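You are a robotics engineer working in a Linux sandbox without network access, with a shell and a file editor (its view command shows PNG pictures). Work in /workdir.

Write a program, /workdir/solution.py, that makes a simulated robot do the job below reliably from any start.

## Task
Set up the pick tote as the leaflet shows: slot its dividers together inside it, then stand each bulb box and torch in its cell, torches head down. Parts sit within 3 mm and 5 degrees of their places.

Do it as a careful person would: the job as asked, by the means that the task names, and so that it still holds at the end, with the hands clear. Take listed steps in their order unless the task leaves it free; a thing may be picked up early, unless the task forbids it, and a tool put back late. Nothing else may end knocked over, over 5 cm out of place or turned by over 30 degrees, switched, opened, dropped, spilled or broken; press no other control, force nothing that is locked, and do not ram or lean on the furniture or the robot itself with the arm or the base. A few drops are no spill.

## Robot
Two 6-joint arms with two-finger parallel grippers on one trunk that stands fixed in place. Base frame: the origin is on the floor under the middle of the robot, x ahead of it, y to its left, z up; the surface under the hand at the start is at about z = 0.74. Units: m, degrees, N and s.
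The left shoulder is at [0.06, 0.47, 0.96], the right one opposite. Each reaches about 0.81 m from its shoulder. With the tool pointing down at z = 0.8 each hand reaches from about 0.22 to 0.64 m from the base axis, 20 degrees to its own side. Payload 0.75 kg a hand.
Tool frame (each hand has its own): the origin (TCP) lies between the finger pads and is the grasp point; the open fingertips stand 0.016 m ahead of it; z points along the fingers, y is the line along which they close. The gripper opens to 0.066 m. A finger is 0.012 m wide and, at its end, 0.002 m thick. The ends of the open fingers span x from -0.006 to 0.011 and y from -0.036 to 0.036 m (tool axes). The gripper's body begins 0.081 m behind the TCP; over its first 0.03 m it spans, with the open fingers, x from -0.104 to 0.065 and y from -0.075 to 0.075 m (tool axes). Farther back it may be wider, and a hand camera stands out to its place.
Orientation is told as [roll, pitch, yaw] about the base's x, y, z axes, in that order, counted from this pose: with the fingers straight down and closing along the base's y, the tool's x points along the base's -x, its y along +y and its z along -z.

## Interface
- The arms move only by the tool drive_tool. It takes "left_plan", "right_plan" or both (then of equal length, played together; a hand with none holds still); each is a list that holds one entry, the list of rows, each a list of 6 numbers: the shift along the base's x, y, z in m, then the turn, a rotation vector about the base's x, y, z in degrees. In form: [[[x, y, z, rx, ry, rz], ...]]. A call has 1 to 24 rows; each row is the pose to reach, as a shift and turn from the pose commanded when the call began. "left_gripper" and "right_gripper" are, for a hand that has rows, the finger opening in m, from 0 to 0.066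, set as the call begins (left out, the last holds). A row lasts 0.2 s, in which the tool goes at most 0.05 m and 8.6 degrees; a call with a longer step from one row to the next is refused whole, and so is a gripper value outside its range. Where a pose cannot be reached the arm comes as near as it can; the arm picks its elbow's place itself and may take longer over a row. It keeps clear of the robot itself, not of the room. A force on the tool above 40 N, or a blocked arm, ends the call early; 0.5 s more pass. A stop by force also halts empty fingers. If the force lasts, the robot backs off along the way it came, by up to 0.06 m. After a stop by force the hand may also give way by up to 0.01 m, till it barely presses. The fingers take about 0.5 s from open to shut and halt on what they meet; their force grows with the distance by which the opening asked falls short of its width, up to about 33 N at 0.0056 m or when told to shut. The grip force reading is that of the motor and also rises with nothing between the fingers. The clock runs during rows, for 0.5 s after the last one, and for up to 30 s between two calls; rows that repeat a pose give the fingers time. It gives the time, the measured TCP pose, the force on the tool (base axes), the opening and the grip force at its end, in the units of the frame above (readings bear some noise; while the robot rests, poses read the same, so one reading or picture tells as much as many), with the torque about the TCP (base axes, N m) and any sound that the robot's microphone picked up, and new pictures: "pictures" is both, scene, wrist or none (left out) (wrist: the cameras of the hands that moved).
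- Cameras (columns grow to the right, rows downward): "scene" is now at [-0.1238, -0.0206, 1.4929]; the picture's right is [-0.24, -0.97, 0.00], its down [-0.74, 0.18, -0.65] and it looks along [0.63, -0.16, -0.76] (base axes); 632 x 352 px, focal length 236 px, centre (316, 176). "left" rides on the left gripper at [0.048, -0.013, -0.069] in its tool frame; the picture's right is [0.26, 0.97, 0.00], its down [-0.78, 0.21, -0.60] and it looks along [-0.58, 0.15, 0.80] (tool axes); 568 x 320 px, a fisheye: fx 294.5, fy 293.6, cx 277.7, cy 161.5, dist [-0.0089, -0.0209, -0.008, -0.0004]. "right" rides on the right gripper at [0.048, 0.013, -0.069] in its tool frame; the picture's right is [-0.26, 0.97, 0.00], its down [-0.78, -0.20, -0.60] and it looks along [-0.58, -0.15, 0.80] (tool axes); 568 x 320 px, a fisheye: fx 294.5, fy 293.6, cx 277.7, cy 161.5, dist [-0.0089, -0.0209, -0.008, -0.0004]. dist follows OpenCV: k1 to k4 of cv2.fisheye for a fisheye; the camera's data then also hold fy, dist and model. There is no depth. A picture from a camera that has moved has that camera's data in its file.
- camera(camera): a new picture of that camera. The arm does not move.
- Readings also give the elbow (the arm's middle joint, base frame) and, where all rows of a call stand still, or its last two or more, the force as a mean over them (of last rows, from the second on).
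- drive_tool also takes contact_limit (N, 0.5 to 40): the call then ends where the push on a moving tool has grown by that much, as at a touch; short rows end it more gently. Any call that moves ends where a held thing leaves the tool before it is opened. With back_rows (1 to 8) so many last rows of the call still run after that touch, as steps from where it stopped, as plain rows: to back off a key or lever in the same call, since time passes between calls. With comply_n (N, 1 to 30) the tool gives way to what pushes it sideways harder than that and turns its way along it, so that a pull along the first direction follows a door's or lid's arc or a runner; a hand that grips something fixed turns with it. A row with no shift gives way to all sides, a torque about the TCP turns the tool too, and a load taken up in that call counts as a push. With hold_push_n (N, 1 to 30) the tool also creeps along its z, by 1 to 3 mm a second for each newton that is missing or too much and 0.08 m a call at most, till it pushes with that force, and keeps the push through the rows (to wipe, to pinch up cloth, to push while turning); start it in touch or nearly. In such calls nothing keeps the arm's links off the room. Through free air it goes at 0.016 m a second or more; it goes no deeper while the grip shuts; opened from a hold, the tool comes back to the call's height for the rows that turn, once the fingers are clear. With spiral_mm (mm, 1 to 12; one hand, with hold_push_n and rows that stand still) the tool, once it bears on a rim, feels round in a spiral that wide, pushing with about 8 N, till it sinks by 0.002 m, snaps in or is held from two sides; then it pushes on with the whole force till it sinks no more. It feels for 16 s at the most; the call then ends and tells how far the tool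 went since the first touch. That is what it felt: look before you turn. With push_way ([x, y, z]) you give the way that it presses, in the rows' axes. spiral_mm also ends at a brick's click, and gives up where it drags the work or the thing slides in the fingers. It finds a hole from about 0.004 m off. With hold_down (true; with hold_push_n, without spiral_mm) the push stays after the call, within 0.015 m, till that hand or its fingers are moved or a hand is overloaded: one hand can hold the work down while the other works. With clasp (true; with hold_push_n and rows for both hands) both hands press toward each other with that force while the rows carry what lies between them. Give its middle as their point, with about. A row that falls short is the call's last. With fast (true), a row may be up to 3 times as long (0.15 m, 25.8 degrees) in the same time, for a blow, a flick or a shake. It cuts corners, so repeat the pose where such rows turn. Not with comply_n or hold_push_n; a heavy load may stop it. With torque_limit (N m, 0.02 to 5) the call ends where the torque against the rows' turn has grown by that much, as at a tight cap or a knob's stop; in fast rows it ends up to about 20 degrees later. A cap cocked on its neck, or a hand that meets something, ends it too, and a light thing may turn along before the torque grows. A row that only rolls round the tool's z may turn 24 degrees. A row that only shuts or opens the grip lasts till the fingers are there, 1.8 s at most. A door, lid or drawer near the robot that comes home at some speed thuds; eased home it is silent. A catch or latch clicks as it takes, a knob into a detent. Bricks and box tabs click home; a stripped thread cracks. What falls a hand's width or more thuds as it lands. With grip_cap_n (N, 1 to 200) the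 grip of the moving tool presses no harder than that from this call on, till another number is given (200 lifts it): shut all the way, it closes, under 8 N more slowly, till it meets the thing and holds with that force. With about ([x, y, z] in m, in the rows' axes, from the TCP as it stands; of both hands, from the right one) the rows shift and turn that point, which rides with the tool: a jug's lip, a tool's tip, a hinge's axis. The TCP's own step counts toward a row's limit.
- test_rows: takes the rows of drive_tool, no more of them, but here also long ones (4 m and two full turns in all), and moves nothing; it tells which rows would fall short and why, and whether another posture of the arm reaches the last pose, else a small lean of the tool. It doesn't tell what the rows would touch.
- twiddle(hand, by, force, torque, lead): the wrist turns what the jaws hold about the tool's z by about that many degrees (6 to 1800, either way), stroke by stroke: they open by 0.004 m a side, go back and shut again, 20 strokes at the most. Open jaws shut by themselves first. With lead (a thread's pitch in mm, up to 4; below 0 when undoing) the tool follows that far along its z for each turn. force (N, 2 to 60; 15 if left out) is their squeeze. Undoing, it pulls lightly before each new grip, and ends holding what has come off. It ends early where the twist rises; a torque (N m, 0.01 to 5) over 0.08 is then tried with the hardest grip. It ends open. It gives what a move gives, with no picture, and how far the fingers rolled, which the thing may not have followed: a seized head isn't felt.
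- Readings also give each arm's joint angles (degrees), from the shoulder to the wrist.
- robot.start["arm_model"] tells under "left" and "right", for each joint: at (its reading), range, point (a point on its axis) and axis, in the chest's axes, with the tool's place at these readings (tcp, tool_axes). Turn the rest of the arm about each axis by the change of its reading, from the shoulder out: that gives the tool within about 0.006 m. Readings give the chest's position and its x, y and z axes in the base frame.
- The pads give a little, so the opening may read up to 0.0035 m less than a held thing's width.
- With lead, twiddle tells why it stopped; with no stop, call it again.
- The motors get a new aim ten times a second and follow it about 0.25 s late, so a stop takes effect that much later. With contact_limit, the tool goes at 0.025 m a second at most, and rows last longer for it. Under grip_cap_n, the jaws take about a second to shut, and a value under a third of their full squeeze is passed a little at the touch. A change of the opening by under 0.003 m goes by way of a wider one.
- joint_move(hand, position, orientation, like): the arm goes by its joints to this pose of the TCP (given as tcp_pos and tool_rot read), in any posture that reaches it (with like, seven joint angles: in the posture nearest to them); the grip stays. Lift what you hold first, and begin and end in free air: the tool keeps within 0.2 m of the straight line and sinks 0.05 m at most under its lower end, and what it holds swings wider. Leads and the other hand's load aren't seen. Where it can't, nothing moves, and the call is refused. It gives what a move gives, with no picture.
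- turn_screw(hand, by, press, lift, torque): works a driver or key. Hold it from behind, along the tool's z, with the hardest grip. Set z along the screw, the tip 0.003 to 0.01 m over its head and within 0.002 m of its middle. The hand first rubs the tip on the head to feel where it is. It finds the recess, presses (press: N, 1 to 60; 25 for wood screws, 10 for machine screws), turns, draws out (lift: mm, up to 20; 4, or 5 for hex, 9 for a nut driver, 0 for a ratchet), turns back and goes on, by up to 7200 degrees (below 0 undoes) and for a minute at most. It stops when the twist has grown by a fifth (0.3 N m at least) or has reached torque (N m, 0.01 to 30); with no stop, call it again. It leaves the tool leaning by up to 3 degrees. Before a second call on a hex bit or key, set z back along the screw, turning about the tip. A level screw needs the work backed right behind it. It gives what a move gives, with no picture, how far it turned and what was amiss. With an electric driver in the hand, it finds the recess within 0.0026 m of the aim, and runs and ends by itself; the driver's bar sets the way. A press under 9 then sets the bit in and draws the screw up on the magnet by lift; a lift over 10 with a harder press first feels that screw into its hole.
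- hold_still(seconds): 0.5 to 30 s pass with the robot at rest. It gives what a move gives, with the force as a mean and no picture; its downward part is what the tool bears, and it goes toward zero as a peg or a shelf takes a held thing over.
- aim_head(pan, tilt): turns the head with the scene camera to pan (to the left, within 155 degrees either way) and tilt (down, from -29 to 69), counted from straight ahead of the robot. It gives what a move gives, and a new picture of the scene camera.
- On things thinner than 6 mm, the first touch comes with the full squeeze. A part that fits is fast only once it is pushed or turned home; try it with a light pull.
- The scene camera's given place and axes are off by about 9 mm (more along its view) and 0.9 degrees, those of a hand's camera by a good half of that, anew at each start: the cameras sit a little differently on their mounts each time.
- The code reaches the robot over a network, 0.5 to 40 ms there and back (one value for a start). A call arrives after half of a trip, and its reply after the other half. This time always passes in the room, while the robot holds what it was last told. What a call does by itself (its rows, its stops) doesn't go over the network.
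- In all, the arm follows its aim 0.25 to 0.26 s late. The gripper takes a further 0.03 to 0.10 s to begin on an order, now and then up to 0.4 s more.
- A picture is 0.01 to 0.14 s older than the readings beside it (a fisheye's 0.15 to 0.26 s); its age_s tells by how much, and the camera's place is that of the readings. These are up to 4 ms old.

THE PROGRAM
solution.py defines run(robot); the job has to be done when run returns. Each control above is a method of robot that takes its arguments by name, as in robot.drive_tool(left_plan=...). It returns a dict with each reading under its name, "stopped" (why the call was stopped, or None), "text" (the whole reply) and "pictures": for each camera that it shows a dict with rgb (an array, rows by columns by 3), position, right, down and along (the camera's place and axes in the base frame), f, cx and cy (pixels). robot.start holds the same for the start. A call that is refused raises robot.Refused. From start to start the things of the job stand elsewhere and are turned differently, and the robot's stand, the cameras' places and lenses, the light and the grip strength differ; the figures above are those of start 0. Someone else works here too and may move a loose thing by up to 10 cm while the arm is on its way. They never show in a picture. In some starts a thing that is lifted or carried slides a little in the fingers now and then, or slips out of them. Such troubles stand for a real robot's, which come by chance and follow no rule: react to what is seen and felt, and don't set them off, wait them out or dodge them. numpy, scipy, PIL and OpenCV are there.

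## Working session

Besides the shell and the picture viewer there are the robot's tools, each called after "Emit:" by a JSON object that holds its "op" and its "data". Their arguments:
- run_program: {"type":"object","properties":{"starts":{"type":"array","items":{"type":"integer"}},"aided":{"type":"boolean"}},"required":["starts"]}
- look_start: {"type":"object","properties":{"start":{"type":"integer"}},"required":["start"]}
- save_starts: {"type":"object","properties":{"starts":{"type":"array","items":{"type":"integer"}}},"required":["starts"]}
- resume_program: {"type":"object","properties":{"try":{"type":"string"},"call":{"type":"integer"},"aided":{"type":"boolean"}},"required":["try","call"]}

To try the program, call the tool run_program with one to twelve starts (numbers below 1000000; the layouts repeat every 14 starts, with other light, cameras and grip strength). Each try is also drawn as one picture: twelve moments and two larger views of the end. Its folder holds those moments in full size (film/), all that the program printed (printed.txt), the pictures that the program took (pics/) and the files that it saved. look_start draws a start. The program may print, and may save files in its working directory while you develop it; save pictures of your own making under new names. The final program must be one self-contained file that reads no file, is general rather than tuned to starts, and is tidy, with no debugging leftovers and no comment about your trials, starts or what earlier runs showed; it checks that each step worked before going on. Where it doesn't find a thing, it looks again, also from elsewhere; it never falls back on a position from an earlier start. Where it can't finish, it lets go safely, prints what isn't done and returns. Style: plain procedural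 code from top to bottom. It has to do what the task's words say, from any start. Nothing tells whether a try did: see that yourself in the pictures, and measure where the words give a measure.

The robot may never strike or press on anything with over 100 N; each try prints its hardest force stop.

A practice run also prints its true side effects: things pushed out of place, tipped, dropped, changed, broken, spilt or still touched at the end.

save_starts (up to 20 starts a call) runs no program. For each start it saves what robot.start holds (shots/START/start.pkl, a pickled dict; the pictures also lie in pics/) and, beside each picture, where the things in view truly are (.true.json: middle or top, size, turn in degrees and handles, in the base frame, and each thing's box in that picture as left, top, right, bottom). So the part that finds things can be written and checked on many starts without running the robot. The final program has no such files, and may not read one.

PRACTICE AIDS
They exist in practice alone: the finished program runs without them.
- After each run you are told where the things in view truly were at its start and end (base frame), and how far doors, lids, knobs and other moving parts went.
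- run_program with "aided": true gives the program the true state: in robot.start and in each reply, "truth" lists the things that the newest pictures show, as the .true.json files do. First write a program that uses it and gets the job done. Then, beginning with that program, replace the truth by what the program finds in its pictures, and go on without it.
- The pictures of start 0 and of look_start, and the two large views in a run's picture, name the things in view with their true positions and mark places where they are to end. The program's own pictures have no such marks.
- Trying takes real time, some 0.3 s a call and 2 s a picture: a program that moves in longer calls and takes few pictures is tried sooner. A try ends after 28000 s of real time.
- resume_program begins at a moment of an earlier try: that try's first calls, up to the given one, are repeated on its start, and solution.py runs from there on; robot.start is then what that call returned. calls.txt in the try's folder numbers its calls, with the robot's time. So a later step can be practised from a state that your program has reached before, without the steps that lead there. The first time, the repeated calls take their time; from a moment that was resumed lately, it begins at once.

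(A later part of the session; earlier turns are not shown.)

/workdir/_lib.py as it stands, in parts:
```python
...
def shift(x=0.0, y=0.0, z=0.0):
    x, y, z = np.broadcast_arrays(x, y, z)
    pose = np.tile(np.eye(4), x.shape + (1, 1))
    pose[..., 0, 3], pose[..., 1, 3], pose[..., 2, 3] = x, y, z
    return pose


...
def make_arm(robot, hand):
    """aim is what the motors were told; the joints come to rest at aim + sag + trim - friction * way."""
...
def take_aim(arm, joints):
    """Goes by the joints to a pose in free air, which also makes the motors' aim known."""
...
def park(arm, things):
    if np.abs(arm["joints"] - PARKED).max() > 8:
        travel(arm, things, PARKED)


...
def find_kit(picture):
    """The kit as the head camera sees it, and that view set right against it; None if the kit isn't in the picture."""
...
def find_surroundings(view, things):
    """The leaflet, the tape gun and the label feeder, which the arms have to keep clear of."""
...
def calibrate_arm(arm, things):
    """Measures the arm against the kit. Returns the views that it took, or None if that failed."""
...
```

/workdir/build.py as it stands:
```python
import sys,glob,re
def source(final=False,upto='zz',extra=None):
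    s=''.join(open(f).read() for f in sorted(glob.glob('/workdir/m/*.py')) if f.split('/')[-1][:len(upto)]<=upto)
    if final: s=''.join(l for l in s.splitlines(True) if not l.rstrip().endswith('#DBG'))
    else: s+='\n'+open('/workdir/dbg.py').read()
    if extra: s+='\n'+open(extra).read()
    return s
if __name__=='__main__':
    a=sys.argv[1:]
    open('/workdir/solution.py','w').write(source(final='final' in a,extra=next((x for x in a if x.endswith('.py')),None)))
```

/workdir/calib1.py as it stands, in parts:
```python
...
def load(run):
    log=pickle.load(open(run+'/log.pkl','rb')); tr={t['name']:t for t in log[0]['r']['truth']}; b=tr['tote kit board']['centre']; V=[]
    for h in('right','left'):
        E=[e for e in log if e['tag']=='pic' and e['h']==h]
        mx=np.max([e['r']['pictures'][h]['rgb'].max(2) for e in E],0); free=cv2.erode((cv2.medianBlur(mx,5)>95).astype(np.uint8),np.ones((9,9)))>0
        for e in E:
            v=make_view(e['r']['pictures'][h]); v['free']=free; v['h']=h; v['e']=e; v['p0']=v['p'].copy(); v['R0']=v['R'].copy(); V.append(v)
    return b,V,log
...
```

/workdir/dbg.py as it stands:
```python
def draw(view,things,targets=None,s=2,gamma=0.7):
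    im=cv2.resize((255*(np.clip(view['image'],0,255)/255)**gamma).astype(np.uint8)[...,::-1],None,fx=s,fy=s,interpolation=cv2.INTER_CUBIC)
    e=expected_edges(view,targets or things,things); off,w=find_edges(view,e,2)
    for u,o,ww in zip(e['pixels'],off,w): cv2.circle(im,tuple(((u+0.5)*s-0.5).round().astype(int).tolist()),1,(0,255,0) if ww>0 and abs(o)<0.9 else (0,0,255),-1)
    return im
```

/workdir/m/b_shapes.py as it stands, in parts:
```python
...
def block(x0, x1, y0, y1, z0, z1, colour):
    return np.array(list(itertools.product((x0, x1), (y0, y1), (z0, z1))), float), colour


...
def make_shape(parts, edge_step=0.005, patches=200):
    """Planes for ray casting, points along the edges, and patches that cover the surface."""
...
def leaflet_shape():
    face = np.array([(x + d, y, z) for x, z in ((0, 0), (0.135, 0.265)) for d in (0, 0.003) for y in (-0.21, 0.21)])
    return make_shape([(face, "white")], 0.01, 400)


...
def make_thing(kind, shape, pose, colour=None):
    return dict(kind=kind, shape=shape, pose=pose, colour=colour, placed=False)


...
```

```bash
cd /workdir && cat m/d_vision.py m/e_room.py
```

```text
# ---------------------------------------------------------------- pictures

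def make_view(picture):
    rgb = picture["rgb"].astype(np.float32)
    left, _, right = np.linalg.svd(np.array([picture["right"], picture["down"], picture["along"]]).T)
    pose = shift(*picture["position"])
    pose[:3, :3] = left @ right
    return dict(image=cv2.GaussianBlur(rgb, (0, 0), 0.6), pose=pose, lens=picture.get("dist"),
                focal=np.array([picture["f"], picture.get("fy", picture["f"])]),
                centre=np.array([picture["cx"], picture["cy"]]), clear=np.ones(rgb.shape[:2], np.uint8))


def bulge(lens, angle):
    square = angle * angle
    return 1 + square * (lens[0] + square * (lens[1] + square * (lens[2] + square * lens[3])))


def to_pixels(view, local):
    """Pixels of points given in the camera's frame."""
    if view["lens"] is None:
        scale = 1 / np.maximum(local[..., 2], 1e-3)
    else:
        radius = np.hypot(local[..., 0], local[..., 1]) + 1e-9
        angle = np.minimum(np.arctan2(radius, local[..., 2]), 1.5)
        scale = angle * bulge(view["lens"], angle) / radius
    return local[..., :2] * scale[..., None] * view["focal"] + view["centre"]


def project(view, points):
    return to_pixels(view, (points - view["pose"][:3, 3]) @ view["pose"][:3, :3])


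def rays_of(view, pixels):
    flat = (pixels - view["centre"]) / view["focal"]
    radius = length(flat) + 1e-9
    angle = np.arctan(radius)
    if view["lens"] is not None:
        for _ in range(6):
            angle = np.minimum(radius / bulge(view["lens"], angle), 1.4)
    local = np.concatenate([flat * (np.sin(angle) / radius)[..., None], np.cos(angle)[..., None]], -1)
    return local @ view["pose"][:3, :3].T


def sample(image, pixels):
    """The image at these pixels, interpolated; zero outside it."""
    flat = pixels.reshape(-1, 2).astype(np.float32)
    grid = np.resize(flat, (len(flat) // 1024 + 1, 1024, 2)) if len(flat) else np.zeros((1, 1, 2), np.float32)
    values = cv2.remap(image, grid, None, cv2.INTER_LINEAR).reshape((-1,) + image.shape[2:])
    return values[:len(flat)].reshape(pixels.shape[:-1] + image.shape[2:])


def mask_fingers(view, mount, opening):
    """Marks where a hand camera sees neither the fingers nor the rim of its lens."""
    clear = np.zeros(view["clear"].shape, np.uint8)
    cv2.circle(clear, tuple(int(c) for c in view["centre"]), int(0.97 * view["focal"][0]), 1, -1)
    for corners, _ in finger_parts(opening):
        outline = np.linspace(corners[:, None], corners[None], 5).reshape(-1, 3)
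        pixels = to_pixels(view, carried(inverse(mount), outline))
        cv2.fillConvexPoly(clear, cv2.convexHull(pixels.round().astype(np.int32)), 0)
    view["clear"] = cv2.erode(clear, np.ones((7, 7)), borderValue=0)


# ---------------------------------------------------------------- fitting shapes to edges

def expected_edges(view, targets, things):
    """Points on the targets' edges that this view should show, with the change of colour across each."""
    eye = view["pose"][:3, 3]
    edges = np.vstack([t["shape"]["edges"] @ t["pose"][:3, :3].T + [t["pose"][:3, 3], *np.zeros((3, 3))] for t in targets])
    facing = np.einsum("nij,nj->ni", edges[:, 2:], eye - edges[:, 0]) > 0
    sharp = (edges[:, 2] * edges[:, 3]).sum(1) < 0.93
    edges = edges[(facing[:, 0] != facing[:, 1]) | (facing[:, 0] & sharp)]
    pixels = project(view, edges[:, 0])
    along = project(view, edges[:, 0] + 1e-4 * edges[:, 1]) - pixels
    keep = (sample(view["clear"], pixels) > 0) & (length(along) > 0.008)
    points, pixels, along = edges[keep, 0], pixels[keep], unit(along[keep])
    across = along[:, ::-1] * [-1, 1]
    probes = pixels + np.array([-1.3, -0.15, 0.15, 1.3])[:, None, None] * across
    depth, _, colour, _ = cast(things, eye, rays_of(view, probes.reshape(-1, 2)))
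    depth, colour = depth.reshape(4, -1), colour.reshape(4, -1, 3)
    change = colour[2] - colour[1]
    contrast = length(change) / (colour[1] + colour[2] + 20).mean(1)
    distance = length(points - eye)
    keep = ((np.abs(depth[1:3].min(0) - distance) < 0.001 + 0.012 * distance) & (contrast > 0.2)
            & (length(colour[0] - colour[1]) < 8) & (length(colour[3] - colour[2]) < 8))
    return dict(points=points[keep], pixels=pixels[keep], along=along[keep], across=across[keep],
                change=unit(change[keep]), contrast=contrast[keep])


def find_edges(view, edges, reach):
    """For each expected edge point, how many pixels across it the edge lies, and how sure that is."""
    steps = np.arange(-reach - 1.0, reach + 2)
    grid = (edges["pixels"][:, None, None] + steps[:, None, None] * edges["across"][:, None, None]
            + np.array([-1.2, 0, 1.2])[:, None] * edges["along"][:, None, None])
    colour = sample(view["image"], grid).mean(2)
    slope = np.einsum("nsk,nk->ns", colour[:, 2:] - colour[:, :-2], edges["change"])
    strength = slope / (colour[:, 1:-1].mean(2) + 12) * (sample(view["clear"], grid[:, 1:-1, 1]) > 0)
    steps, strength = steps[2:-2], strength[:, 1:-1]
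    peak = (slope[:, 1:-1] >= slope[:, :-2]) & (slope[:, 1:-1] > slope[:, 2:]) & (strength > 0.07)
    score = peak * np.minimum(strength / (0.6 * edges["contrast"][:, None]), 1) * np.exp(-1.4 * (steps / reach) ** 2)
    rows, best = np.arange(len(score)), score.argmax(1)
    before, top, after = slope[rows, best], slope[rows, best + 1], slope[rows, best + 2]
    fine = np.clip(0.5 * (before - after) / np.minimum(before - 2 * top + after, -1e-6), -0.6, 0.6)
    return steps[best] + fine, peak.any(1) * np.clip(strength[rows, best] / 0.3, 0, 1)


def edge_slopes(view, edges, pivot):
    """How the edge points move across themselves in the picture when they are nudged about the pivot."""
    points = edges["points"]
    slopes = ((project(view, points + 1e-5 * np.eye(3)[:, None]) - edges["pixels"]) * edges["across"]).sum(-1).T / 1e-5
    return np.hstack([slopes, np.cross(points - pivot, slopes)])


def fit_edges(mover, views, targets, things, doubt, reaches, prior=None):
    """Moves a thing or a view till the targets' edges lie on those in the pictures.

    doubt is the covariance of the mover's pose about prior. Returns the number of edge points that agree, the number
    expected, and the weight (inverse covariance) that the pictures give to the pose.
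    """
    prior = mover["pose"] if prior is None else prior
    sign, hold = -1 if "image" in mover else 1, inverse(doubt)
    for reach in reaches:
        found = []
        for view in views:
            edges = expected_edges(view, targets, things)
            found.append(np.c_[(*find_edges(view, edges, reach), sign * edge_slopes(view, edges, mover["pose"][:3, 3]))])
        found = np.vstack(found)
        error, sure, slopes, step = found[:, 0], found[:, 1], found[:, 2:], np.zeros(6)
        for k in range(6):
            scale = max(0.6, reach / 2.5 * 0.75 ** k)
            trust = sure / (1 + ((error - slopes @ step) / scale) ** 2) ** 2 / (2 * scale) ** 2
            weight = (slopes.T * trust) @ slopes
            step = np.linalg.solve(weight + hold, (slopes.T * trust) @ error + hold @ offset(prior, mover["pose"]))
        mover["pose"] = nudge(mover["pose"], step)
    return int(((sure > 0) & (np.abs(error - slopes @ step) < 0.9)).sum()), len(error), weight


# ---------------------------------------------------------------- searching by colour

HUES = dict(red=(-22, 7), orange=(9, 25), wood=(25, 38.5), yellow=(38.5, 58), green=(85, 165), blue=(196, 236), purple=(244, 300))
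LOOKS = list(HUES) + ["dark", "grey", "bright"]

# How well a pixel of each look agrees with a surface of each tint.
AGREES = dict(tote=dict(dark=1, grey=-0.5, bright=-1, wood=-1, yellow=-1),
              board=dict(grey=1, bright=0.6, dark=-1, wood=-1, yellow=-1),
              wood=dict(wood=1, grey=-0.7, bright=-0.3, dark=-0.2),
              white=dict(bright=1, grey=0.2, wood=-1, yellow=-1, dark=-0.3),
              yellow=dict(yellow=1, grey=-0.7, bright=-0.7, dark=-0.7, wood=-0.5),
              black=dict(dark=0.7, grey=-0.5, bright=-0.7, wood=-0.7, red=-0.5, green=-0.5),
              handle=dict(blue=1, grey=-0.5, bright=-0.5, wood=-0.7, dark=-0.3),
              tape=dict(wood=0.1, grey=-0.5, blue=-0.5),
              **{name: {name: 1, "wood": -0.7, "grey": -0.4, "bright": -0.3, "dark": -0.2}
                 for name in ("blue", "orange", "purple", "red", "green")})
AGREEMENT = np.array([[AGREES[tint].get(look, 0) for look in LOOKS] for tint in COLOURS], np.float32)


def ramp(value, low, high):
    return np.clip((value - low) / (high - low), 0, 1)


def neutral_colour(pixels):
    """The colour of the grey board among these pixels."""
    pixels = pixels[(pixels.max(1) < 1.15 * pixels.min(1)) & (pixels.max(1) > 70)]
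    return np.median(pixels, 0) if len(pixels) > 20 else np.full(3, 110.0)


def classify(view, neutral):
    """Stores for each pixel how much it has of each look."""
    image = (view["image"] / neutral * [0.975, 1, 0.985]).astype(np.float32)
    hue, saturation, value = cv2.split(cv2.cvtColor(image, cv2.COLOR_RGB2HSV))
    hue = np.where(hue > 320, hue - 360, hue) - 12 * (saturation - 0.6)
    colourful = ramp(saturation * value / (value + 0.06), 0.24, 0.37)
    looks = [colourful * ramp(hue, low - 1.5, low + 1.5) * ramp(hue, high + 1.5, high - 1.5) for low, high in HUES.values()]
    dark = np.maximum(ramp(value, 0.7, 0.55), ramp(image[..., 2] / (image[..., 0] + 0.01), 1.07, 1.13) * ramp(value, 1.1, 0.9))
    bright = ramp(value, 1.2, 1.4)
    looks += [(1 - colourful) * share for share in (dark, (1 - dark) * (1 - bright), (1 - dark) * bright)]
    view["looks"] = np.stack(looks, -1) * view["clear"][..., None]


def agreement_maps(view, tints, blur=0.0):
    maps = {tint: view["looks"] @ AGREEMENT[tint] for tint in np.unique(tints)}
    return {tint: cv2.GaussianBlur(image, (0, 0), blur) if blur else image for tint, image in maps.items()}


def colour_score(view, maps, patches, poses):
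    """For each pose of the patches in the camera's frame, the area that agrees with the picture less the area that doesn't."""
    poses = poses.astype(np.float32)
    local = carried(poses, patches["points"].astype(np.float32))
    facing = np.maximum(-(unit(local) * (patches["normals"].astype(np.float32) @ poses[:, :3, :3].swapaxes(1, 2))).sum(-1), 0)
    pixels, weight = to_pixels(view, local), facing * patches["patch"]
    return sum((sample(image, pixels[:, patches["point_tints"] == tint]) * weight[:, patches["point_tints"] == tint]).sum(1)
               for tint, image in maps.items())


def anneal(score, guesses, jitter, rounds=8, keep=12, brood=8):
    """Random search from a population of guesses. jitter is a square root of the first round's covariance."""
    values = score(guesses)
    for k in range(rounds):
        best = np.argsort(-values)[:keep]
        children = np.repeat(guesses[best], brood, 0)
        children += RANDOM.normal(size=children.shape) @ jitter.T * 0.75 ** k * RANDOM.uniform(0.3, 1.3, (len(children), 1))
        guesses, values = np.vstack([guesses[best], children]), np.r_[values[best], score(children)]
    return guesses[values.argmax()], values.max()


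def flat_poses(places, z):
    return shift(places[..., 0], places[..., 1], z) @ spin("z", places[..., 2])


def scene_patches(things, eye):
    """Patches of the things, in the world frame, that are not hidden from this eye. Small things count for more."""
    points = np.vstack([carried(t["pose"], t["shape"]["points"]) for t in things])
    normals = np.vstack([t["shape"]["normals"] @ t["pose"][:3, :3].T for t in things])
    tints = np.concatenate([t["shape"]["point_tints"] for t in things])
    area = np.concatenate([np.full(len(t["shape"]["points"]), t["shape"]["patch"]) for t in things])
    seen = cast(things, eye, unit(points - eye))[0] > length(points - eye) - 0.003
    return dict(points=points[seen], normals=normals[seen], point_tints=tints[seen], patch=np.sqrt(area[seen]))


def search_camera(view, things, doubt):
    """Moves the view, within its doubt, to where the colours of the things agree best with the picture."""
    prior, root = view["pose"], np.linalg.cholesky(doubt)
    patches = scene_patches(things, prior[:3, 3])
    fair = 0.7 * view["clear"].astype(np.float32)
    steps, scale = np.vstack([np.zeros(6), RANDOM.normal(size=(400, 6))]), 0.6
    for blur in (5.0, 1.5):
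        maps = {tint: image - fair for tint, image in agreement_maps(view, patches["point_tints"], blur).items()}
        step, _ = anneal(lambda s: colour_score(view, maps, patches, inverse(nudge(prior, s @ root.T))) - 0.003 * (s * s).sum(1),
                         steps, scale * np.eye(6), 7)
        steps, scale = step + 0.15 * RANDOM.normal(size=(60, 6)), 0.15
    view["pose"] = nudge(prior, root @ step)


# ---------------------------------------------------------------- room for the arms

CELL, GRID = 0.0015, (700, 1300)
GRID_CORNER = np.array([0.0, -0.975])
PAD = np.array([0.0035, 0.0, 0.009])
HAND_BLOCKS = [(-0.03, 0.03, -0.076, 0.076, -0.1, -0.075), (-0.106, -0.055, -0.024, 0.024, -0.135, -0.085),
               (0.037, 0.066, -0.028, 0.028, -0.09, -0.06), (-0.033, 0.033, -0.03, 0.03, -0.225, -0.1)]


def height_map(things):
    """The top of everything on the table, on a grid."""
    heights = np.full(GRID, TABLE_Z, np.float32)
    for thing in things:
        if thing["kind"] == "table":
            continue
        for corners, planes in zip(thing["shape"]["parts"], thing["shape"]["planes"].swapaxes(0, 1)):
            corners, planes = carried(thing["pose"], corners), planes @ inverse(thing["pose"])
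            cells = np.clip(((corners[:, :2] - GRID_CORNER) / CELL).round().astype(np.int32), 0, np.array(GRID) - 1)
            low, high = cells.min(0), cells.max(0) + 1
            inside = np.zeros(high - low, np.uint8)
            cv2.fillConvexPoly(inside, cv2.convexHull((cells - low)[:, ::-1].copy()), 1)
            x, y = np.mgrid[low[0]:high[0], low[1]:high[1]] * CELL + GRID_CORNER[:, None, None]
            top = np.full(x.shape, corners[:, 2].max())
            for a, b, c, d in planes[planes[:, 2] > 0.2]:
                top = np.minimum(top, -(a * x + b * y + d) / c)
            window = heights[low[0]:high[0], low[1]:high[1]]
            window[:] = np.maximum(window, top * inside)
    return {0: heights}


def depth_under(room, points, margin):
    """How far points lie under the tops of things that have been grown by a margin in mm."""
    if margin not in room:
        size = 2 * round(margin / 1000 / CELL) + 1
        kernel = cv2.getStructuringElement(cv2.MORPH_ELLIPSE if size < 12 else cv2.MORPH_RECT, (size, size))
        room[margin] = cv2.dilate(room[0], kernel) + margin / 1000
    cells = ((points[..., :2] - GRID_CORNER.astype(np.float32)) / np.float32(CELL) + 0.5).astype(np.int32)
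    return room[margin][np.clip(cells[..., 0], 0, GRID[0] - 1), np.clip(cells[..., 1], 0, GRID[1] - 1)] - points[..., 2]


def finger_points(opening):
    levels = np.r_[np.linspace(0.0158, -0.03, 11), -0.04, -0.05, -0.064]
    x0, x1, t0, t1 = (np.interp(-levels, -FINGER[:, 0], FINGER[:, k]) for k in range(1, 5))
    return np.vstack([np.c_[x, side * (opening / 2 + t), levels] for side in (-1, 1) for x in (x0, x1) for t in (t0, t1)])


def hand_points():
    points = []
    for extent in HAND_BLOCKS:
        axes = [np.linspace(a, b, int((b - a) / 0.024) + 2) for a, b in zip(extent[::2], extent[1::2])]
        points += [p for p in itertools.product(*axes) if any(c in (axis[0], axis[-1]) for c, axis in zip(p, axes))]
    return np.array(points)


HAND_POINTS = hand_points()


def touches(room, poses, points, margin):
    return (depth_under(room, carried(poses.astype(np.float32), points.astype(np.float32)), margin) > 0).any(-1)


def arm_touches(room, arm, joints):
    elbow, wrist, _ = arm_poses(arm["hand"], joints, arm["calibration"])
    line = np.linspace(elbow[..., :3, 3], wrist[..., :3, 3], 6, axis=-2)
    return (depth_under(room, line, 48) > 0).any(-1)


def path_is_free(room, arm, path):
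    """Whether the arm, and what it holds, passes well clear of everything."""
    tools = arm_poses(arm["hand"], path, arm["calibration"])[2]
    points = np.vstack([HAND_POINTS, finger_points(arm["opening"])[::3]])
    if arm["load"] is not None:
        points = np.vstack([points, carried(arm["in_hand"], arm["load"]["shape"]["points"][::2])])
    return not (touches(room, tools, points, arm["margin"]).any() or arm_touches(room, arm, path).any())
```

```bash
cd /workdir && cat m/f_motion.py m/g_survey.py
```

```text
# ---------------------------------------------------------------- moving the arms

WIDE_OPEN = 0.066
FRICTION = np.array([0.33, 0.75, 0.4, 0.15, 0.15, 0.3])


def make_arm(robot, hand):
    """aim is what the motors were told; the joints come to rest at aim + sag + trim - friction * way."""
    arm = dict(robot=robot, hand=hand, calibration=USUAL.copy(), doubt=np.diag(DOUBT ** 2), sights=[], mounts=[],
               fix=np.eye(4), slack=np.zeros(6), aim=None, aim_known=False, margin=40, load=None, in_hand=None,
               servo=np.c_[np.zeros(6), FRICTION], servo_doubt=np.tile(np.diag([0.15, 0.12]) ** 2, (6, 1, 1)))
    take_reply(arm, robot.start)
    return arm


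def take_reply(arm, reply):
    arm["reply"] = reply
    arm["joints"] = joints_for(arm["hand"], read_tool(arm["hand"], reply))
    arm["opening"] = reply[arm["hand"] + "_grip_width"]
    if arm["load"] is not None:
        arm["load"]["pose"] = tool_pose(arm) @ arm["in_hand"]


def tool_pose(arm):
    return arm["fix"] @ arm_poses(arm["hand"], arm["joints"], arm["calibration"], arm["slack"])[2]


def joints_to(arm, tool, slack=0.0):
    return joints_for(arm["hand"], inverse(arm["fix"]) @ tool, arm["calibration"], slack)


def sag(joints):
    """Degrees by which the soft joints give way under the arm's weight."""
    _, upper, elbow, roll, pitch, _ = np.radians(np.moveaxis(joints, -1, 0))
    sin, cos = np.sin(upper + elbow), np.cos(upper + elbow)
    at_elbow = 3.3 * sin + 0.59 * (sin * np.cos(pitch) + cos * np.sin(pitch) * np.cos(roll))
    return np.stack([0 * sin, 0.16 * (at_elbow + 5.79 * np.sin(upper + 0.196)), 0.2 * at_elbow,
                     -0.62 * sin * np.sin(pitch) * np.sin(roll),
                     0.59 * (cos * np.sin(pitch) + sin * np.cos(pitch) * np.cos(roll)), 0 * sin], -1)


def lag(arm, joints, way):
    """Reading less aim, once the joints have come to rest after moving this way."""
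    return sag(joints) + arm["servo"][:, 0] - arm["servo"][:, 1] * way


def learn_lag(arm, way):
    for j in np.nonzero(np.abs(way) > 0.99)[0]:
        terms, doubt = np.array([1, -way[j]]), arm["servo_doubt"][j] + np.diag([0.05, 0.02]) ** 2
        surprise = (arm["joints"] - arm["aim"] - lag(arm, arm["joints"], way))[j]
        gain = doubt @ terms / (terms @ doubt @ terms + 0.17 ** 2)
        arm["servo"][j] += gain * np.clip(surprise, -0.6, 0.6)
        arm["servo_doubt"][j] = doubt - np.outer(gain, terms @ doubt)


def step_sizes(hand, path):
    """Each step of a path of joints, as a share of the longest that a row may be."""
    tools = arm_poses(hand, path)[2]
    steps = offset(tools[1:], tools[:-1])
    return np.maximum(length(steps[:, :3]) / 0.05, np.degrees(length(steps[:, 3:])) / 8.6)


def refined(path, pieces):
    return np.vstack([np.linspace(a, b, n + 1)[1:] for a, b, n in zip(path, path[1:], pieces)])


def timed(hand, corners, speed):
    """Rows along a path of joints that set off and arrive gently; speed is a share of the top speed."""
    path = np.vstack([corners[:1], refined(corners, np.abs(np.diff(corners, axis=0)).max(1).astype(int) // 3 + 1)])
    covered = np.r_[0, np.cumsum(step_sizes(hand, path) + 1e-6)] / speed
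    full = int(np.ceil(max(covered[-1] - 1.4, 0)))
    shares = np.cumsum([0.5] + [1] * full + [0.55, 0.25, 0.1] if covered[-1] > 0.7 else [0.75, 0.25])
    return np.stack([np.interp(shares / shares[-1] * covered[-1], covered, column) for column in path.T], 1)


def send(arm, aims, **options):
    """Plays motor aims as rows. Returns why the robot stopped early, or None."""
    hand = arm["hand"]
    aims = np.vstack([arm["aim"], aims])
    aims = refined(aims, (step_sizes(hand, aims) / 0.93).astype(int) + 1)
    calls = np.array_split(aims, (len(aims) + 23) // 24)
    for rows in calls:
        steps = offset(arm_poses(hand, rows)[2], arm_poses(hand, arm["aim"])[2])
        steps[:, 3:] = np.degrees(steps[:, 3:])
        extra = options if rows is calls[-1] else {key: options[key] for key in options if key != "pictures"}
        take_reply(arm, arm["robot"].drive_tool(**{hand + "_plan": [steps.tolist()]}, **extra))
        arm["aim"] = rows[-1]
        if arm["reply"]["stopped"]:
            print("   STOP", hand, arm["reply"]["stopped"])  #DBG
            arm["aim"], arm["aim_known"] = arm["joints"] - lag(arm, arm["joints"], 0), False
            return arm["reply"]["stopped"]
    return None


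def follow(arm, corners, speed=0.6, free=True, **options):
    """Takes the joints through these corners, allowing for sag and friction. free says that nothing is touched."""
    path = timed(arm["hand"], np.vstack([arm["joints"], corners]), speed)
    trailing, slack, start, aims = arm["joints"], arm["slack"], arm["joints"], []
    for before, joints in zip([start, *path], path):
        trailing = np.clip(trailing, joints - 0.1, joints + 0.1)
        way = (joints - trailing) / 0.1
        slack = np.clip(slack + (joints - before) / 0.25, -1, 1)
        aims.append(joints - lag(arm, joints, way))
    stopped = send(arm, aims + aims[-1:] * ("pictures" in options), **options)
    brief = np.abs(path - start).max(0) < 1
    arm["slack"] = np.where(brief, np.clip(arm["slack"] + (arm["joints"] - start) / 0.25, -1, 1), slack)
    if free and not stopped and arm["aim_known"]:
        learn_lag(arm, way)
    take_reply(arm, arm["reply"])
    return stopped


def straight(arm, start, goal):
    """Joints along a straight line between two tool poses."""
    step = offset(goal, start)
    count = int(length(step[:3]) / 0.012 + length(step[3:]) / 0.08) + 1
    return np.clip(joints_to(arm, nudge(start, np.outer(np.arange(1, count + 1) / count, step))), LOWEST - 6, HIGHEST + 4)


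def glide(arm, goal, speed=0.3, **options):
    path = straight(arm, tool_pose(arm), goal)
    slack = np.clip(arm["slack"] + (path[-1] - arm["joints"]) / 0.25, -1, 1)
    return follow(arm, path - arm["calibration"][BACKLASH] * slack, speed, **options)


def settle(arm, goal, points, tolerance, tries=5):
    """Corrects the arm till these points, given in the tool frame, are where the goal has them."""
    for _ in range(tries):
        miss = length(carried(goal, points) - carried(tool_pose(arm), points)).max()
        print("      settle %.2f" % (miss * 1000), (joints_to(arm, goal, arm["slack"]) - arm["joints"]).round(2))  #DBG
        if miss < tolerance or glide(arm, goal, 0.15):
            break


def set_fingers(arm, opening, **options):
    return send(arm, [arm["aim"]] * 3, **{arm["hand"] + "_gripper": float(opening)}, **options)


def take_aim(arm, joints):
    """Goes by the joints to a pose in free air, which also makes the motors' aim known."""
    tool = arm_poses(arm["hand"], joints)[2]
    turn = Rotation.from_matrix((tool @ TOOL_DOWN)[:3, :3]).as_euler("xyz", degrees=True)
    signs = np.where([1, 0, 0, 1, 0, 1], -SIDE[arm["hand"]], 1)
    take_reply(arm, arm["robot"].joint_move(hand=arm["hand"], position=tool[:3, 3].tolist(), orientation=turn.tolist(),
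                                            like=np.insert(joints * signs, 2, 0).tolist()))
    arm["aim"], arm["aim_known"] = joints, not arm["reply"]["stopped"]


def way_up(room, arm, joints):
    """Joints that take the tool straight up from here till the hand and its load are clear of everything."""
    tool, path = arm["fix"] @ arm_poses(arm["hand"], joints, arm["calibration"])[2], [joints]
    for rise in np.arange(0.015, 0.3, 0.015):
        if path_is_free(room, arm, np.array(path[-1:])):
            return np.array(path + [np.clip(joints_to(arm, shift(z=rise + 0.01) @ tool), LOWEST, HIGHEST)])
        path.append(np.clip(joints_to(arm, shift(z=rise) @ tool), LOWEST, HIGHEST))


def way_across(room, arm, start, goal):
    """Corners of a free path between two clear postures, by way of a higher one where the direct path is blocked."""
    middle = (start + goal) / 2
    higher = [middle + [0, -back, bend, 0, 0, 0] for back in (6, 12, 20, 30, 45) for bend in (0, back / 2, back)]
    detours = [[]] + [[via] for via in higher]
    detours += [[np.r_[start[0], via[1:3], start[3:]], np.r_[goal[0], via[1:3], goal[3:]]] for via in higher]
    for detour in detours + [[np.r_[end[0], PARKED[1:3], end[3:]] for end in (start, goal)]]:
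        corners = np.clip([start, *detour, goal], LOWEST - 6, HIGHEST + 4)
        if path_is_free(room, arm, refined(corners, [24] * len(corners))):
            break
    return corners


def travel(arm, things, goal, **options):
    """Up, across and down to the goal's joints."""
    room = height_map(without(things, arm["load"]))
    rising = way_up(room, arm, arm["joints"])
    if not arm["aim_known"]:
        follow(arm, rising)
        take_aim(arm, arm["joints"] - lag(arm, arm["joints"], 0))
        rising = rising[-1:]
    sinking = way_up(room, arm, goal)[::-1]
    corners = np.vstack([rising, way_across(room, arm, rising[-1], sinking[0]), sinking])
    arm["fix"] = np.eye(4)
    return follow(arm, corners, 0.75 if arm["load"] is None else 0.6, **options)


PARKED = np.array([0, -28, 108, 0, 85, 0])


def park(arm, things):
    if np.abs(arm["joints"] - PARKED).max() > 8:
        travel(arm, things, PARKED)


# ---------------------------------------------------------------- finding the kit and calibrating the arms

KIT = ("table", "board", "tote", "long", "short")
HEAD_DOUBT = spread(9, 9, 12, 1, 1, 1)


def make_kit(pose):
    return ([make_thing("table", table_shape(), pose), make_thing("board", board_shape(), pose),
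             make_thing("tote", tote_shape(), pose @ shift(TOTE_AHEAD))]
            + [make_thing(kind, long_shape() if kind == "long" else short_shape(), pose @ shift(x, y), "yellow" if kind == "long" else "white")
               for kind, x, y in STANDS])


def head_view(picture):
    view = make_view(picture)
    view["clear"] = cv2.erode(view["clear"], np.ones((7, 7)), borderValue=0)
    return view


def board_colour(view, things):
    """The board's colour in this view, from the pixels that should show it."""
    pixels = np.stack(np.mgrid[0:view["clear"].shape[1]:6, 0:view["clear"].shape[0]:6], -1).reshape(-1, 2)
    pixels = pixels[view["clear"][pixels[:, 1], pixels[:, 0]] > 0]
    x, y = pixels[cast(things, view["pose"][:3, 3], rays_of(view, pixels))[1] == TINT["board"]].T
    return view["image"][y, x]


def search_flat(view, patches, z, xs, ys, yaws):
    """The place on the table where these patches agree best with the view, and the share of them that agrees."""
    maps, to_camera = agreement_maps(view, patches["point_tints"], 1.0), inverse(view["pose"])
    score = lambda places: colour_score(view, maps, patches, to_camera @ flat_poses(places, z))
    guesses = np.array(list(itertools.product(xs, ys, yaws)), float)
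    place, value = anneal(score, guesses, np.diag([0.012, 0.012, 5]), 9)
    whole = colour_score(view, {tint: np.ones_like(maps[tint]) for tint in maps}, patches, to_camera @ flat_poses(place[None], z))
    return flat_poses(place, z), value / max(whole[0], 1e-9)


def find_kit(picture):
    """The kit as the head camera sees it, and that view set right against it; None if the kit isn't in the picture."""
    view = head_view(picture)
    things = make_kit(shift(0.45, 0, BOARD_Z))
    classify(view, neutral_colour(board_colour(view, things)))
    patches = scene_patches(things, view["pose"][:3, 3])
    patches["points"] = patches["points"] - things[0]["pose"][:3, 3]
    pose, share = search_flat(view, patches, BOARD_Z, np.arange(0.33, 0.6, 0.03), np.arange(-0.33, 0.34, 0.03), (-12, 0, 12))
    print("kit", pose[:3, 3].round(4), heading(pose), share)  #DBG
    if share < 0.35:
        return None
    things = make_kit(pose)
    fit_edges(view, [view], things, things, HEAD_DOUBT, (4, 3, 2, 2))
    classify(view, neutral_colour(board_colour(view, things)))
    return things, view


def find_surroundings(view, things):
    """The leaflet, the tape gun and the label feeder, which the arms have to keep clear of."""
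    x, y = things[0]["pose"][:2, 3]
    found = []
    for kind, shape, xs, ys, yaws in (("leaflet", leaflet_shape(), (0.15, 0.4), (-0.35, 0.35), (-15, 0, 15)),
                                      ("gun", tape_gun_shape(), (0.0, 0.4), (-0.75, -0.42), range(-180, 180, 20)),
                                      ("feeder", feeder_shape(), (0.0, 0.3), (0.45, 0.7), (0,))):
        pose, share = search_flat(view, shape, TABLE_Z, x + np.arange(*xs, 0.025), y + np.arange(*ys, 0.025), yaws)
        print(kind, pose[:3, 3].round(4), heading(pose), share)  #DBG
        if share > 0.12:
            found.append(make_thing(kind, shape, pose, "blue" if kind == "gun" else None))
            fit_edges(found[-1], [view], found[-1:], things + found, spread(8, 8, 0.1, 0.05, 0.05, 2), (3, 2))
    return found


def fit_fingers(arm, views):
    """Finds how the camera sits on the hand, from the outline that the open fingers have in all of its pictures."""
    view = dict(views[0], pose=camera_mount(arm["hand"], USUAL))
    brightest = np.max([v["image"].max(2) for v in views], 0)
    labels = cv2.connectedComponents((brightest > 0.68 * np.median(brightest[:60])).astype(np.uint8))[1]
    outline = cv2.GaussianBlur((labels == np.bincount(labels[:60].ravel())[1:].argmax() + 1) * np.float32(150), (0, 0), 1.5)
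    view["clear"] = cv2.erode(view["clear"], np.ones((7, 7)), borderValue=0)
    tips = make_thing("fingers", make_shape(finger_parts(WIDE_OPEN, FINGER[:2]), 0.001), np.eye(4))
    things = [make_thing("fingers", make_shape(finger_parts(WIDE_OPEN)), np.eye(4)),
              make_thing("backdrop", make_shape([block(-3, 3, -3, 3, 0.2, 0.3, "white")], 9), np.eye(4))]
    prior, doubt = view["pose"], np.diag(DOUBT[MOUNT] ** 2)
    for image, reaches in ((outline, (70, 50, 35, 20, 10, 5)), (brightest, (4, 2, 2))):
        view["image"] = np.dstack([image] * 3)
        agree, expected, weight = fit_edges(view, [view], [tips], things, doubt, reaches, prior)
    print("fingers", arm["hand"], agree, expected, (offset(view["pose"], prior) * [1e3, 1e3, 1e3, 57, 57, 57]).round(2))  #DBG
    if agree < 0.6 * expected:
        return False
    arm["mounts"] = [(view["pose"], weight @ inverse(np.eye(6) + spread(0.15, 0.15, 0.15, 0.05, 0.05, 0.05) @ weight))]
    calibrate(arm)
    return True


def raw_view(arm):
    return dict(make_view(arm["reply"]["pictures"][arm["hand"]]), joints=arm["joints"], slack=arm["slack"], opening=arm["opening"])


def place_view(arm, view):
    """Puts a hand camera's view where the arm's model has it, and returns the covariance of that pose."""
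    poses, slopes = camera_slopes(arm["hand"], view["joints"][None], arm["calibration"], view["slack"][None])
    view["pose"] = poses[0]
    return slopes[0] @ arm["doubt"] @ slopes[0].T + 1.5 * MODEL_NOISE


def landmarks(things):
    return of_kind(things, "board", "tote") + [t for t in of_kind(things, "long", "short") if t.get("steady", True)]


def anchor(arm, view, things):
    """Fits a hand camera's view to the kit and, if it fits well, adds it to the arm's calibration."""
    doubt = place_view(arm, view)
    prior = view["pose"]
    blur = 294 * np.sqrt(np.trace(doubt[3:, 3:]) + np.trace(doubt[:3, :3]) / 0.25 ** 2)
    starts = [prior]
    if blur > 4:
        search_camera(view, of_kind(things, *KIT), doubt)
        starts = [shift(y=y) @ view["pose"] for y in (0, -0.003, 0.003)]
    fits = []
    for start in starts:
        view["pose"] = start
        fits.append((*fit_edges(view, [view], landmarks(things), things, doubt, (4, 3, 2, 2) if blur > 4 else (3, 2), prior), view["pose"]))
        if fits[-1][0] > 0.85 * fits[-1][1]:
            break
    agree, expected, weight, view["pose"] = max(fits, key=lambda fit: fit[0] / (fit[1] + 1))
    good = agree > (150 if blur > 4 else 40) and agree > 0.62 * expected
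    print("   anchor", arm["hand"], "blur %.1f" % blur, [f[:2] for f in fits], (offset(view["pose"], prior) * [1e3, 1e3, 1e3, 57, 57, 57]).round(2), good)  #DBG
    if good:
        alone = nudge(view["pose"], np.linalg.solve(weight + 1e-3 * inverse(doubt), np.linalg.solve(doubt, offset(view["pose"], prior))))
        arm["sights"].append((view["joints"], view["slack"], alone, weight))
        calibrate(arm)
    else:
        view["pose"] = prior
    return good


def viewpoints(arm, things, target, distance):
    """Joints from which the hand camera sees the target past the fingers, and the direction in which it looks."""
    yaw, pitch, roll = np.array(list(itertools.product(range(0, 360, 20), (-35, -20, -5, 10), (-25, 0, 25)))).T
    tools = spin("z", yaw) @ spin("y", pitch) @ spin("x", roll) @ TOOL_DOWN
    mount = camera_mount(arm["hand"], arm["calibration"])
    sight = mount[:3, :3] @ unit(np.array([0, -0.27, 1]))
    tools[:, :3, 3] = target - tools[:, :3, :3] @ (mount[:3, 3] + distance * sight)
    joints = joints_for(arm["hand"], tools, arm["calibration"])
    room = height_map(without(things, arm["load"]))
    good = (joint_room(joints) > 3) & (tools[:, 2, 3] > 0.86 + arm["margin"] / 1000) & (tools[:, 0, 3] > 0.18)
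    good &= ~touches(room, tools, np.vstack([HAND_POINTS, finger_points(WIDE_OPEN)]), arm["margin"]) & ~arm_touches(room, arm, joints)
    return joints[good], tools[good, :3, :3] @ sight


def calibration_views(arm, things, spots):
    """Pictures of these spots on the board, from postures that differ as much as they can."""
    views = []
    for x, y, distance in spots:
        joints, _ = viewpoints(arm, things, carried(things[0]["pose"], np.array([[x, y, 0.02]]))[0], distance)
        joints = joints[np.abs(joints[:, 5]) < 130]
        if len(joints):
            before = np.array([view["joints"] for view in views] + [PARKED])
            novelty = length((joints[:, None] - before) * [1, 1, 1, 1, 1, 0.35]).min(1)
            travel(arm, things, joints[novelty.argmax()], pictures="wrist", **{arm["hand"] + "_gripper": WIDE_OPEN})
            views.append(raw_view(arm))
    return views


def calibrate_arm(arm, things):
    """Measures the arm against the kit. Returns the views that it took, or None if that failed."""
    side = SIDE[arm["hand"]]
    spots = [(0, 0.04 * side, 0.3), (0, 0, 0.26), (0.02, 0.08 * side, 0.25), (-0.02, -0.03 * side, 0.3),
             (0, 0.15 * side, 0.28), (0.05, 0.25 * side, 0.33), (-0.03, 0.27 * side, 0.3)]
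    for _ in range(3):
        views = calibration_views(arm, things, spots + RANDOM.normal(0, 0.01, (len(spots), 3)))
        arm.update(calibration=USUAL.copy(), sights=[], mounts=[])
        if len(views) > 3 and fit_views(arm, things, views):
            arm["margin"] = 14
            return views
    return None


def fit_views(arm, things, views):
    if not fit_fingers(arm, views):
        return False
    for view in views:
        place_view(arm, view)
        mask_fingers(view, camera_mount(arm["hand"], arm["calibration"]), WIDE_OPEN)
    arm["neutral"] = neutral_colour(np.vstack([board_colour(view, things) for view in views]))
    for view in views:
        classify(view, arm["neutral"])
    missed = [view for view in views if not anchor(arm, view, things)]
    missed = [view for view in missed if not anchor(arm, view, things)]
    for view in views:
        place_view(arm, view)
    return len(missed) <= 2 and len(views) - len(missed) > 3
```

View /workdir/start0/pics/000_scene.png

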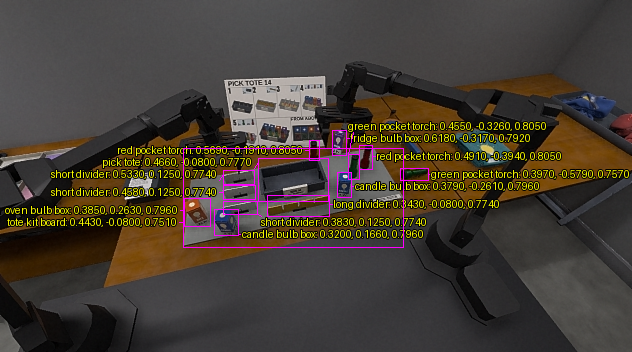

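```bash
cd /workdir && cat t4.py && ls runs runs/005_start0 shots/0 shots/0/pics && python3 -c "
import json
d=json.load(open('shots/0/pics/000_scene.true.json'))
print(d.keys())
for t in d['things']: print({k:v for k,v in t.items() if k not in ('box',)})
" | cut -c1-250
```

```text
from dev import *
ims=[]
for s in range(14):
    st=pickle.load(open(f'shots/{s}/start.pkl','rb')); t=time.time(); print('---',s,true_kit(s)[1]['pose'][:2,3])
    K,v=find_kit(st['pictures']['scene']); t1=time.time()-t; F=find_surroundings(v,K); print('t %.1f %.1f'%(t1,time.time()-t))
    c=project(v,K[0]['pose'][:3,3]).astype(int); im=draw(v,K+F,s=2); ims.append(im[max(c[1]-120,0)*2:(c[1]+50)*2,max(c[0]-160,0)*2:(c[0]+160)*2])
grid(ims[:12],3)
runs:
002_start1
003_start0
004_start0
004_start2
005_start0
005_start10
005_start5
005_start8
006_start0
006_start8

runs/005_start0:
calls.txt
film
film.png
log.pkl
pics
printed.txt
solution.py

shots/0:
pics
start.pkl

shots/0/pics:
000_left.json
000_left.png
000_left.true.json
000_right.json
000_right.png
000_right.true.json
000_scene.json
000_scene.png
000_scene.true.json
dict_keys(['time_s', 'things'])
{'name': 'long divider', 'centre': [0.343, -0.08, 0.774], 'size': [0.223, 0.003, 0.05], 'yaw': -90.0, 'tilt': 0, 'foot_top_z': [0.749, 0.799]}
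{'name': 'short divider', 'centre': [0.383, 0.125, 0.774], 'size': [0.11, 0.003, 0.05], 'yaw': -90.0, 'tilt': 0, 'foot_top_z': [0.749, 0.799]}
{'name': 'short divider', 'centre': [0.458, 0.125, 0.774], 'size': [0.11, 0.003, 0.05], 'yaw': -90.0, 'tilt': 0, 'foot_top_z': [0.749, 0.799]}
{'name': 'short divider', 'centre': [0.533, 0.125, 0.774], 'size': [0.11, 0.003, 0.05], 'yaw': -90.0, 'tilt': 0, 'foot_top_z': [0.749, 0.799]}
{'name': 'candle bulb box', 'centre': [0.379, -0.261, 0.796], 'size': [0.042, 0.042, 0.095], 'yaw': 159.0, 'tilt': 0, 'foot_top_z': [0.749, 0.844]}
{'name': 'candle bulb box', 'centre': [0.32, 0.166, 0.796], 'size': [0.042, 0.042, 0.095], 'yaw': -107.0, 'tilt': 0, 'foot_top_z': [0.749, 0.844]}
{'name': 'oven bulb box', 'centre': [0.385, 0.263, 0.796], 'size': [0.042, 0.042, 0.095], 'yaw': -165.0, 'tilt': 0, 'foot_top_z': [0.749, 0.844]}
{'name': 'fridge bulb box', 'centre': [0.618, -0.317, 0.792], 'size': [0.042, 0.042, 0.095], 'yaw': -123.0, 'tilt': 19, 'foot_top_z': [0.74, 0.843]}
{'name': 'red pocket torch', 'centre': [0.491, -0.394, 0.805], 'size': [0.041, 0.041, 0.113], 'yaw': 166.0, 'tilt': 0, 'foot_top_z': [0.749, 0.862]}
{'name': 'green pocket torch', 'centre': [0.455, -0.326, 0.805], 'size': [0.041, 0.041, 0.113], 'yaw': -179.0, 'tilt': 0, 'foot_top_z': [0.749, 0.862]}
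{'name': 'green pocket torch', 'centre': [0.397, -0.579, 0.757], 'size': [0.041, 0.041, 0.113], 'yaw': 155.0, 'tilt': 95, 'foot_top_z': [0.73, 0.785]}
{'name': 'red pocket torch', 'centre': [0.569, -0.191, 0.805], 'size': [0.041, 0.041, 0.113], 'yaw': -176.0, 'tilt': 0, 'foot_top_z': [0.749, 0.862]}
{'name': 'pick tote', 'centre': [0.466, -0.08, 0.777], 'size': [0.249, 0.132, 0.057], 'yaw': -90.0, 'tilt': 0, 'foot_top_z': [0.749, 0.806]}
{'name': 'tote kit board', 'centre': [0.443, -0.08, 0.751], 'size': [0.8, 0.29, 0.023], 'yaw': -90.0, 'tilt': 0, 'foot_top_z': [0.74, 0.763]}
```

```bash
cd /workdir && cat > x1.py <<'EOF'
import pickle,time
def slim(v): return {k:(v[k].astype(np.float16) if k=='image' else v[k]) for k in v if k!='looks'}
def run(robot):
    t0=time.time()
    arms={h:make_arm(robot,h) for h in HANDS}
    for arm in arms.values():
        take_aim(arm,PARKED.astype(float))
        print(arm['reply']['text'][:300]); print(arm['joints'])
    r=robot.aim_head(pan=0,tilt=48)
    log=dict(scene=r['pictures']['scene'],start=robot.start['pictures']['scene'])
    things,view=find_kit(r['pictures']['scene'])
    find_surroundings(view,things)
    x,y=things[0]['pose'][:2,3]
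    things.append(make_thing('leaflet',leaflet_shape(),shift(x+0.2,y,TABLE_Z)))
    things.append(make_thing('block',make_shape([block(-0.2,0.3,-0.6,0.6,0,0.001,'wood')]),shift(x,y,0.5)))
    things.pop()
    for h,arm in arms.items():
        arm['margin']=40
        views=calibrate_arm(arm,things)
        print(h,views is not None,time.time()-t0,arm['reply']['time_s'],arm['calibration'].round(3),arm['servo'].round(2))
        log[h]=dict(views=[slim(v) for v in views or []],**{k:arm[k] for k in arm if k not in('robot','reply')})
        park(arm,things)
    log['kit']=things[0]['pose']
    pickle.dump(log,open('log.pkl','wb'))
EOF
python3 build.py x1.py && python3 -c "import solution"
```

```text
(no output)
```

Emit:
{"op": "run_program", "data": {"starts": [0]}}

```text
start 0: the program ran to its end; ended at 108 s after 26 calls; force stops 0; side effects: none; picture: runs/007_start0/film.png
truly, at the start (base frame, m): long divider middle [0.343, -0.08, 0.774], turned -90.0 degrees; short divider middle [0.383, 0.125, 0.774], turned -90.0 degrees; short divider middle [0.458, 0.125, 0.774], turned -90.0 degrees; short divider middle [0.533, 0.125, 0.774], turned -90.0 degrees; candle bulb box middle [0.379, -0.261, 0.796], turned 159.0 degrees; candle bulb box middle [0.32, 0.166, 0.796], turned -107.0 degrees; oven bulb box middle [0.385, 0.263, 0.796], turned -165.0 degrees; fridge bulb box middle [0.618, -0.317, 0.792], turned -123.0 degrees; red pocket torch middle [0.491, -0.394, 0.805], turned 166.0 degrees; green pocket torch middle [0.455, -0.326, 0.805], turned -179.0 degrees; green pocket torch middle [0.397, -0.579, 0.757], turned 155.0 degrees; red pocket torch middle [0.569, -0.191, 0.805], turned -176.0 degrees; pick tote middle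 [0.466, -0.08, 0.777], turned -90.0 degrees; tote kit board middle [0.443, -0.08, 0.751], turned -90.0 degrees
truly, at the end (base frame, m): long divider middle [0.343, -0.08, 0.774], turned -90.0 degrees; short divider middle [0.383, 0.125, 0.774], turned -90.0 degrees; short divider middle [0.458, 0.125, 0.774], turned -90.0 degrees; short divider middle [0.533, 0.125, 0.774], turned -90.0 degrees; candle bulb box middle [0.379, -0.261, 0.796], turned 159.0 degrees; candle bulb box middle [0.32, 0.166, 0.796], turned -107.0 degrees; oven bulb box middle [0.385, 0.263, 0.796], turned -165.0 degrees; fridge bulb box middle [0.618, -0.317, 0.792], turned -123.0 degrees; red pocket torch middle [0.491, -0.394, 0.805], turned 166.0 degrees; green pocket torch middle [0.455, -0.326, 0.805], turned -179.0 degrees; green pocket torch middle [0.397, -0.579, 0.757], turned 155.0 degrees; red pocket torch middle [0.569, -0.191, 0.805], turned -176.0 degrees; shipping label middle [0.543, 0.465, 0.815], turned -90.0 degrees; label feeder middle [0.569, 0.465, 0.777], turned -90.0 degrees
685005839226
feeder [0.5735 0.4788 0.74  ] -4.78212436976602 0.3057056763770995
fingers right 156 156 [ 1.06  3.67 -1.02  0.14  0.1  -0.02]
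   anchor right blur 60.9 [(316, 507), (305, 516), (412, 514)] [ 4.86 -0.81  2.73  5.39  9.28 -2.22] True
   anchor right blur 12.5 [(602, 726), (600, 726), (599, 726)] [-4.46 -6.05 -2.38  0.94 -1.27 -0.93] True
   anchor right blur 3.9 [(305, 370)] [ 0.26  0.76  0.11 -0.14 -0.28  0.21] True
   anchor right blur 2.7 [(147, 578)] [ 0.57  0.15 -0.17 -0.21 -0.02 -0.04] False
   anchor right blur 2.3 [(632, 706)] [-0.67 -0.46 -0.6  -0.42  0.2   0.13] True
   anchor right blur 3.0 [(26, 187)] [-0.36  0.17  0.29  0.01  0.08  0.08] False
   anchor right blur 3.1 [(213, 251)] [ 0.3   0.02 -0.32  0.3  -0.42 -0.17] True
   anchor right blur 2.5 [(414, 552)] [-0.34 -0.34  0.28 -0.18 -0.    0.44] True
   anchor right blur 2.4 [(106, 179)] [-1.3   0.3   0.26 -0.08  0.14  0.22] False
right True 50.63973665237427 52.1 [-3.195e+00 -1.880e-01 -7.200e-02  9.856e+00 -2.176e+00 -1.456e+00
 -6.000e-03 -9.000e-03 -8.000e-02 -9.400e-02 -7.900e-02 -1.510e-01
  1.000e-03  4.000e-03 -1.000e-03  5.000e-03  3.000e-03  1.000e-03
 -3.000e-03 -0.000e+00 -1.000e-03  1.100e-02  1.000e-03 -0.000e+00
 -0.000e+00 -1.000e-03] [[ 0.06  0.25]
 [ 0.03  0.49]
 [-0.15  0.48]
 [-0.2   0.24]
 [ 0.13  0.19]
 [ 0.08  0.39]]
fingers left 155 156 [-2.3  -0.72  2.79  0.01 -0.41 -0.1 ]
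   anchor left blur 62.0 [(444, 537), (443, 537), (444, 537)] [ 7.84 14.73 -1.66  1.7   1.16 -1.27] True
   anchor left blur 13.6 [(475, 605), (475, 605), (475, 605)] [ 0.94 -1.75 -0.7  -0.64  0.11 -0.71] True
   anchor left blur 3.1 [(409, 464)] [-0.36 -0.05  0.37 -0.03 -0.21  0.04] True
   anchor left blur 2.5 [(445, 481)] [-0.01 -0.22  0.58  0.01  0.05 -0.17] True
   anchor left blur 2.5 [(638, 767)] [ 0.27  0.06  1.26  0.02  0.05 -0.  ] True
   anchor left blur 2.4 [(177, 315)] [0.15 0.26 0.12 0.02 0.04 0.15] False
   anchor left blur 2.4 [(669, 854)] [-0.06  0.36  1.28 -0.09 -0.17  0.16] True
   anchor left blur 2.2 [(174, 316)] [ 0.08  0.1   0.03 -0.02  0.09  0.09] False
left True 82.24654912948608 101.5 [ 1.880e-01  1.000e-02 -7.600e-02 -1.452e+00  4.230e-01  2.836e+00
  4.000e-03 -2.300e-02 -8.000e-02 -6.600e-02 -8.000e-02 -1.500e-01
 -2.000e-03 -1.000e-03  3.000e-03 -1.000e-03 -8.000e-03 -2.000e-03
  1.000e-02  1.200e-02 -1.000e-03 -3.000e-03 -1.000e-03  0.000e+00
  0.000e+00 -0.000e+00] [[-0.02  0.24]
 [ 0.17  0.74]
 [-0.06  0.45]
 [-0.1   0.16]
 [-0.07  0.12]
 [ 0.11  0.27]]
```

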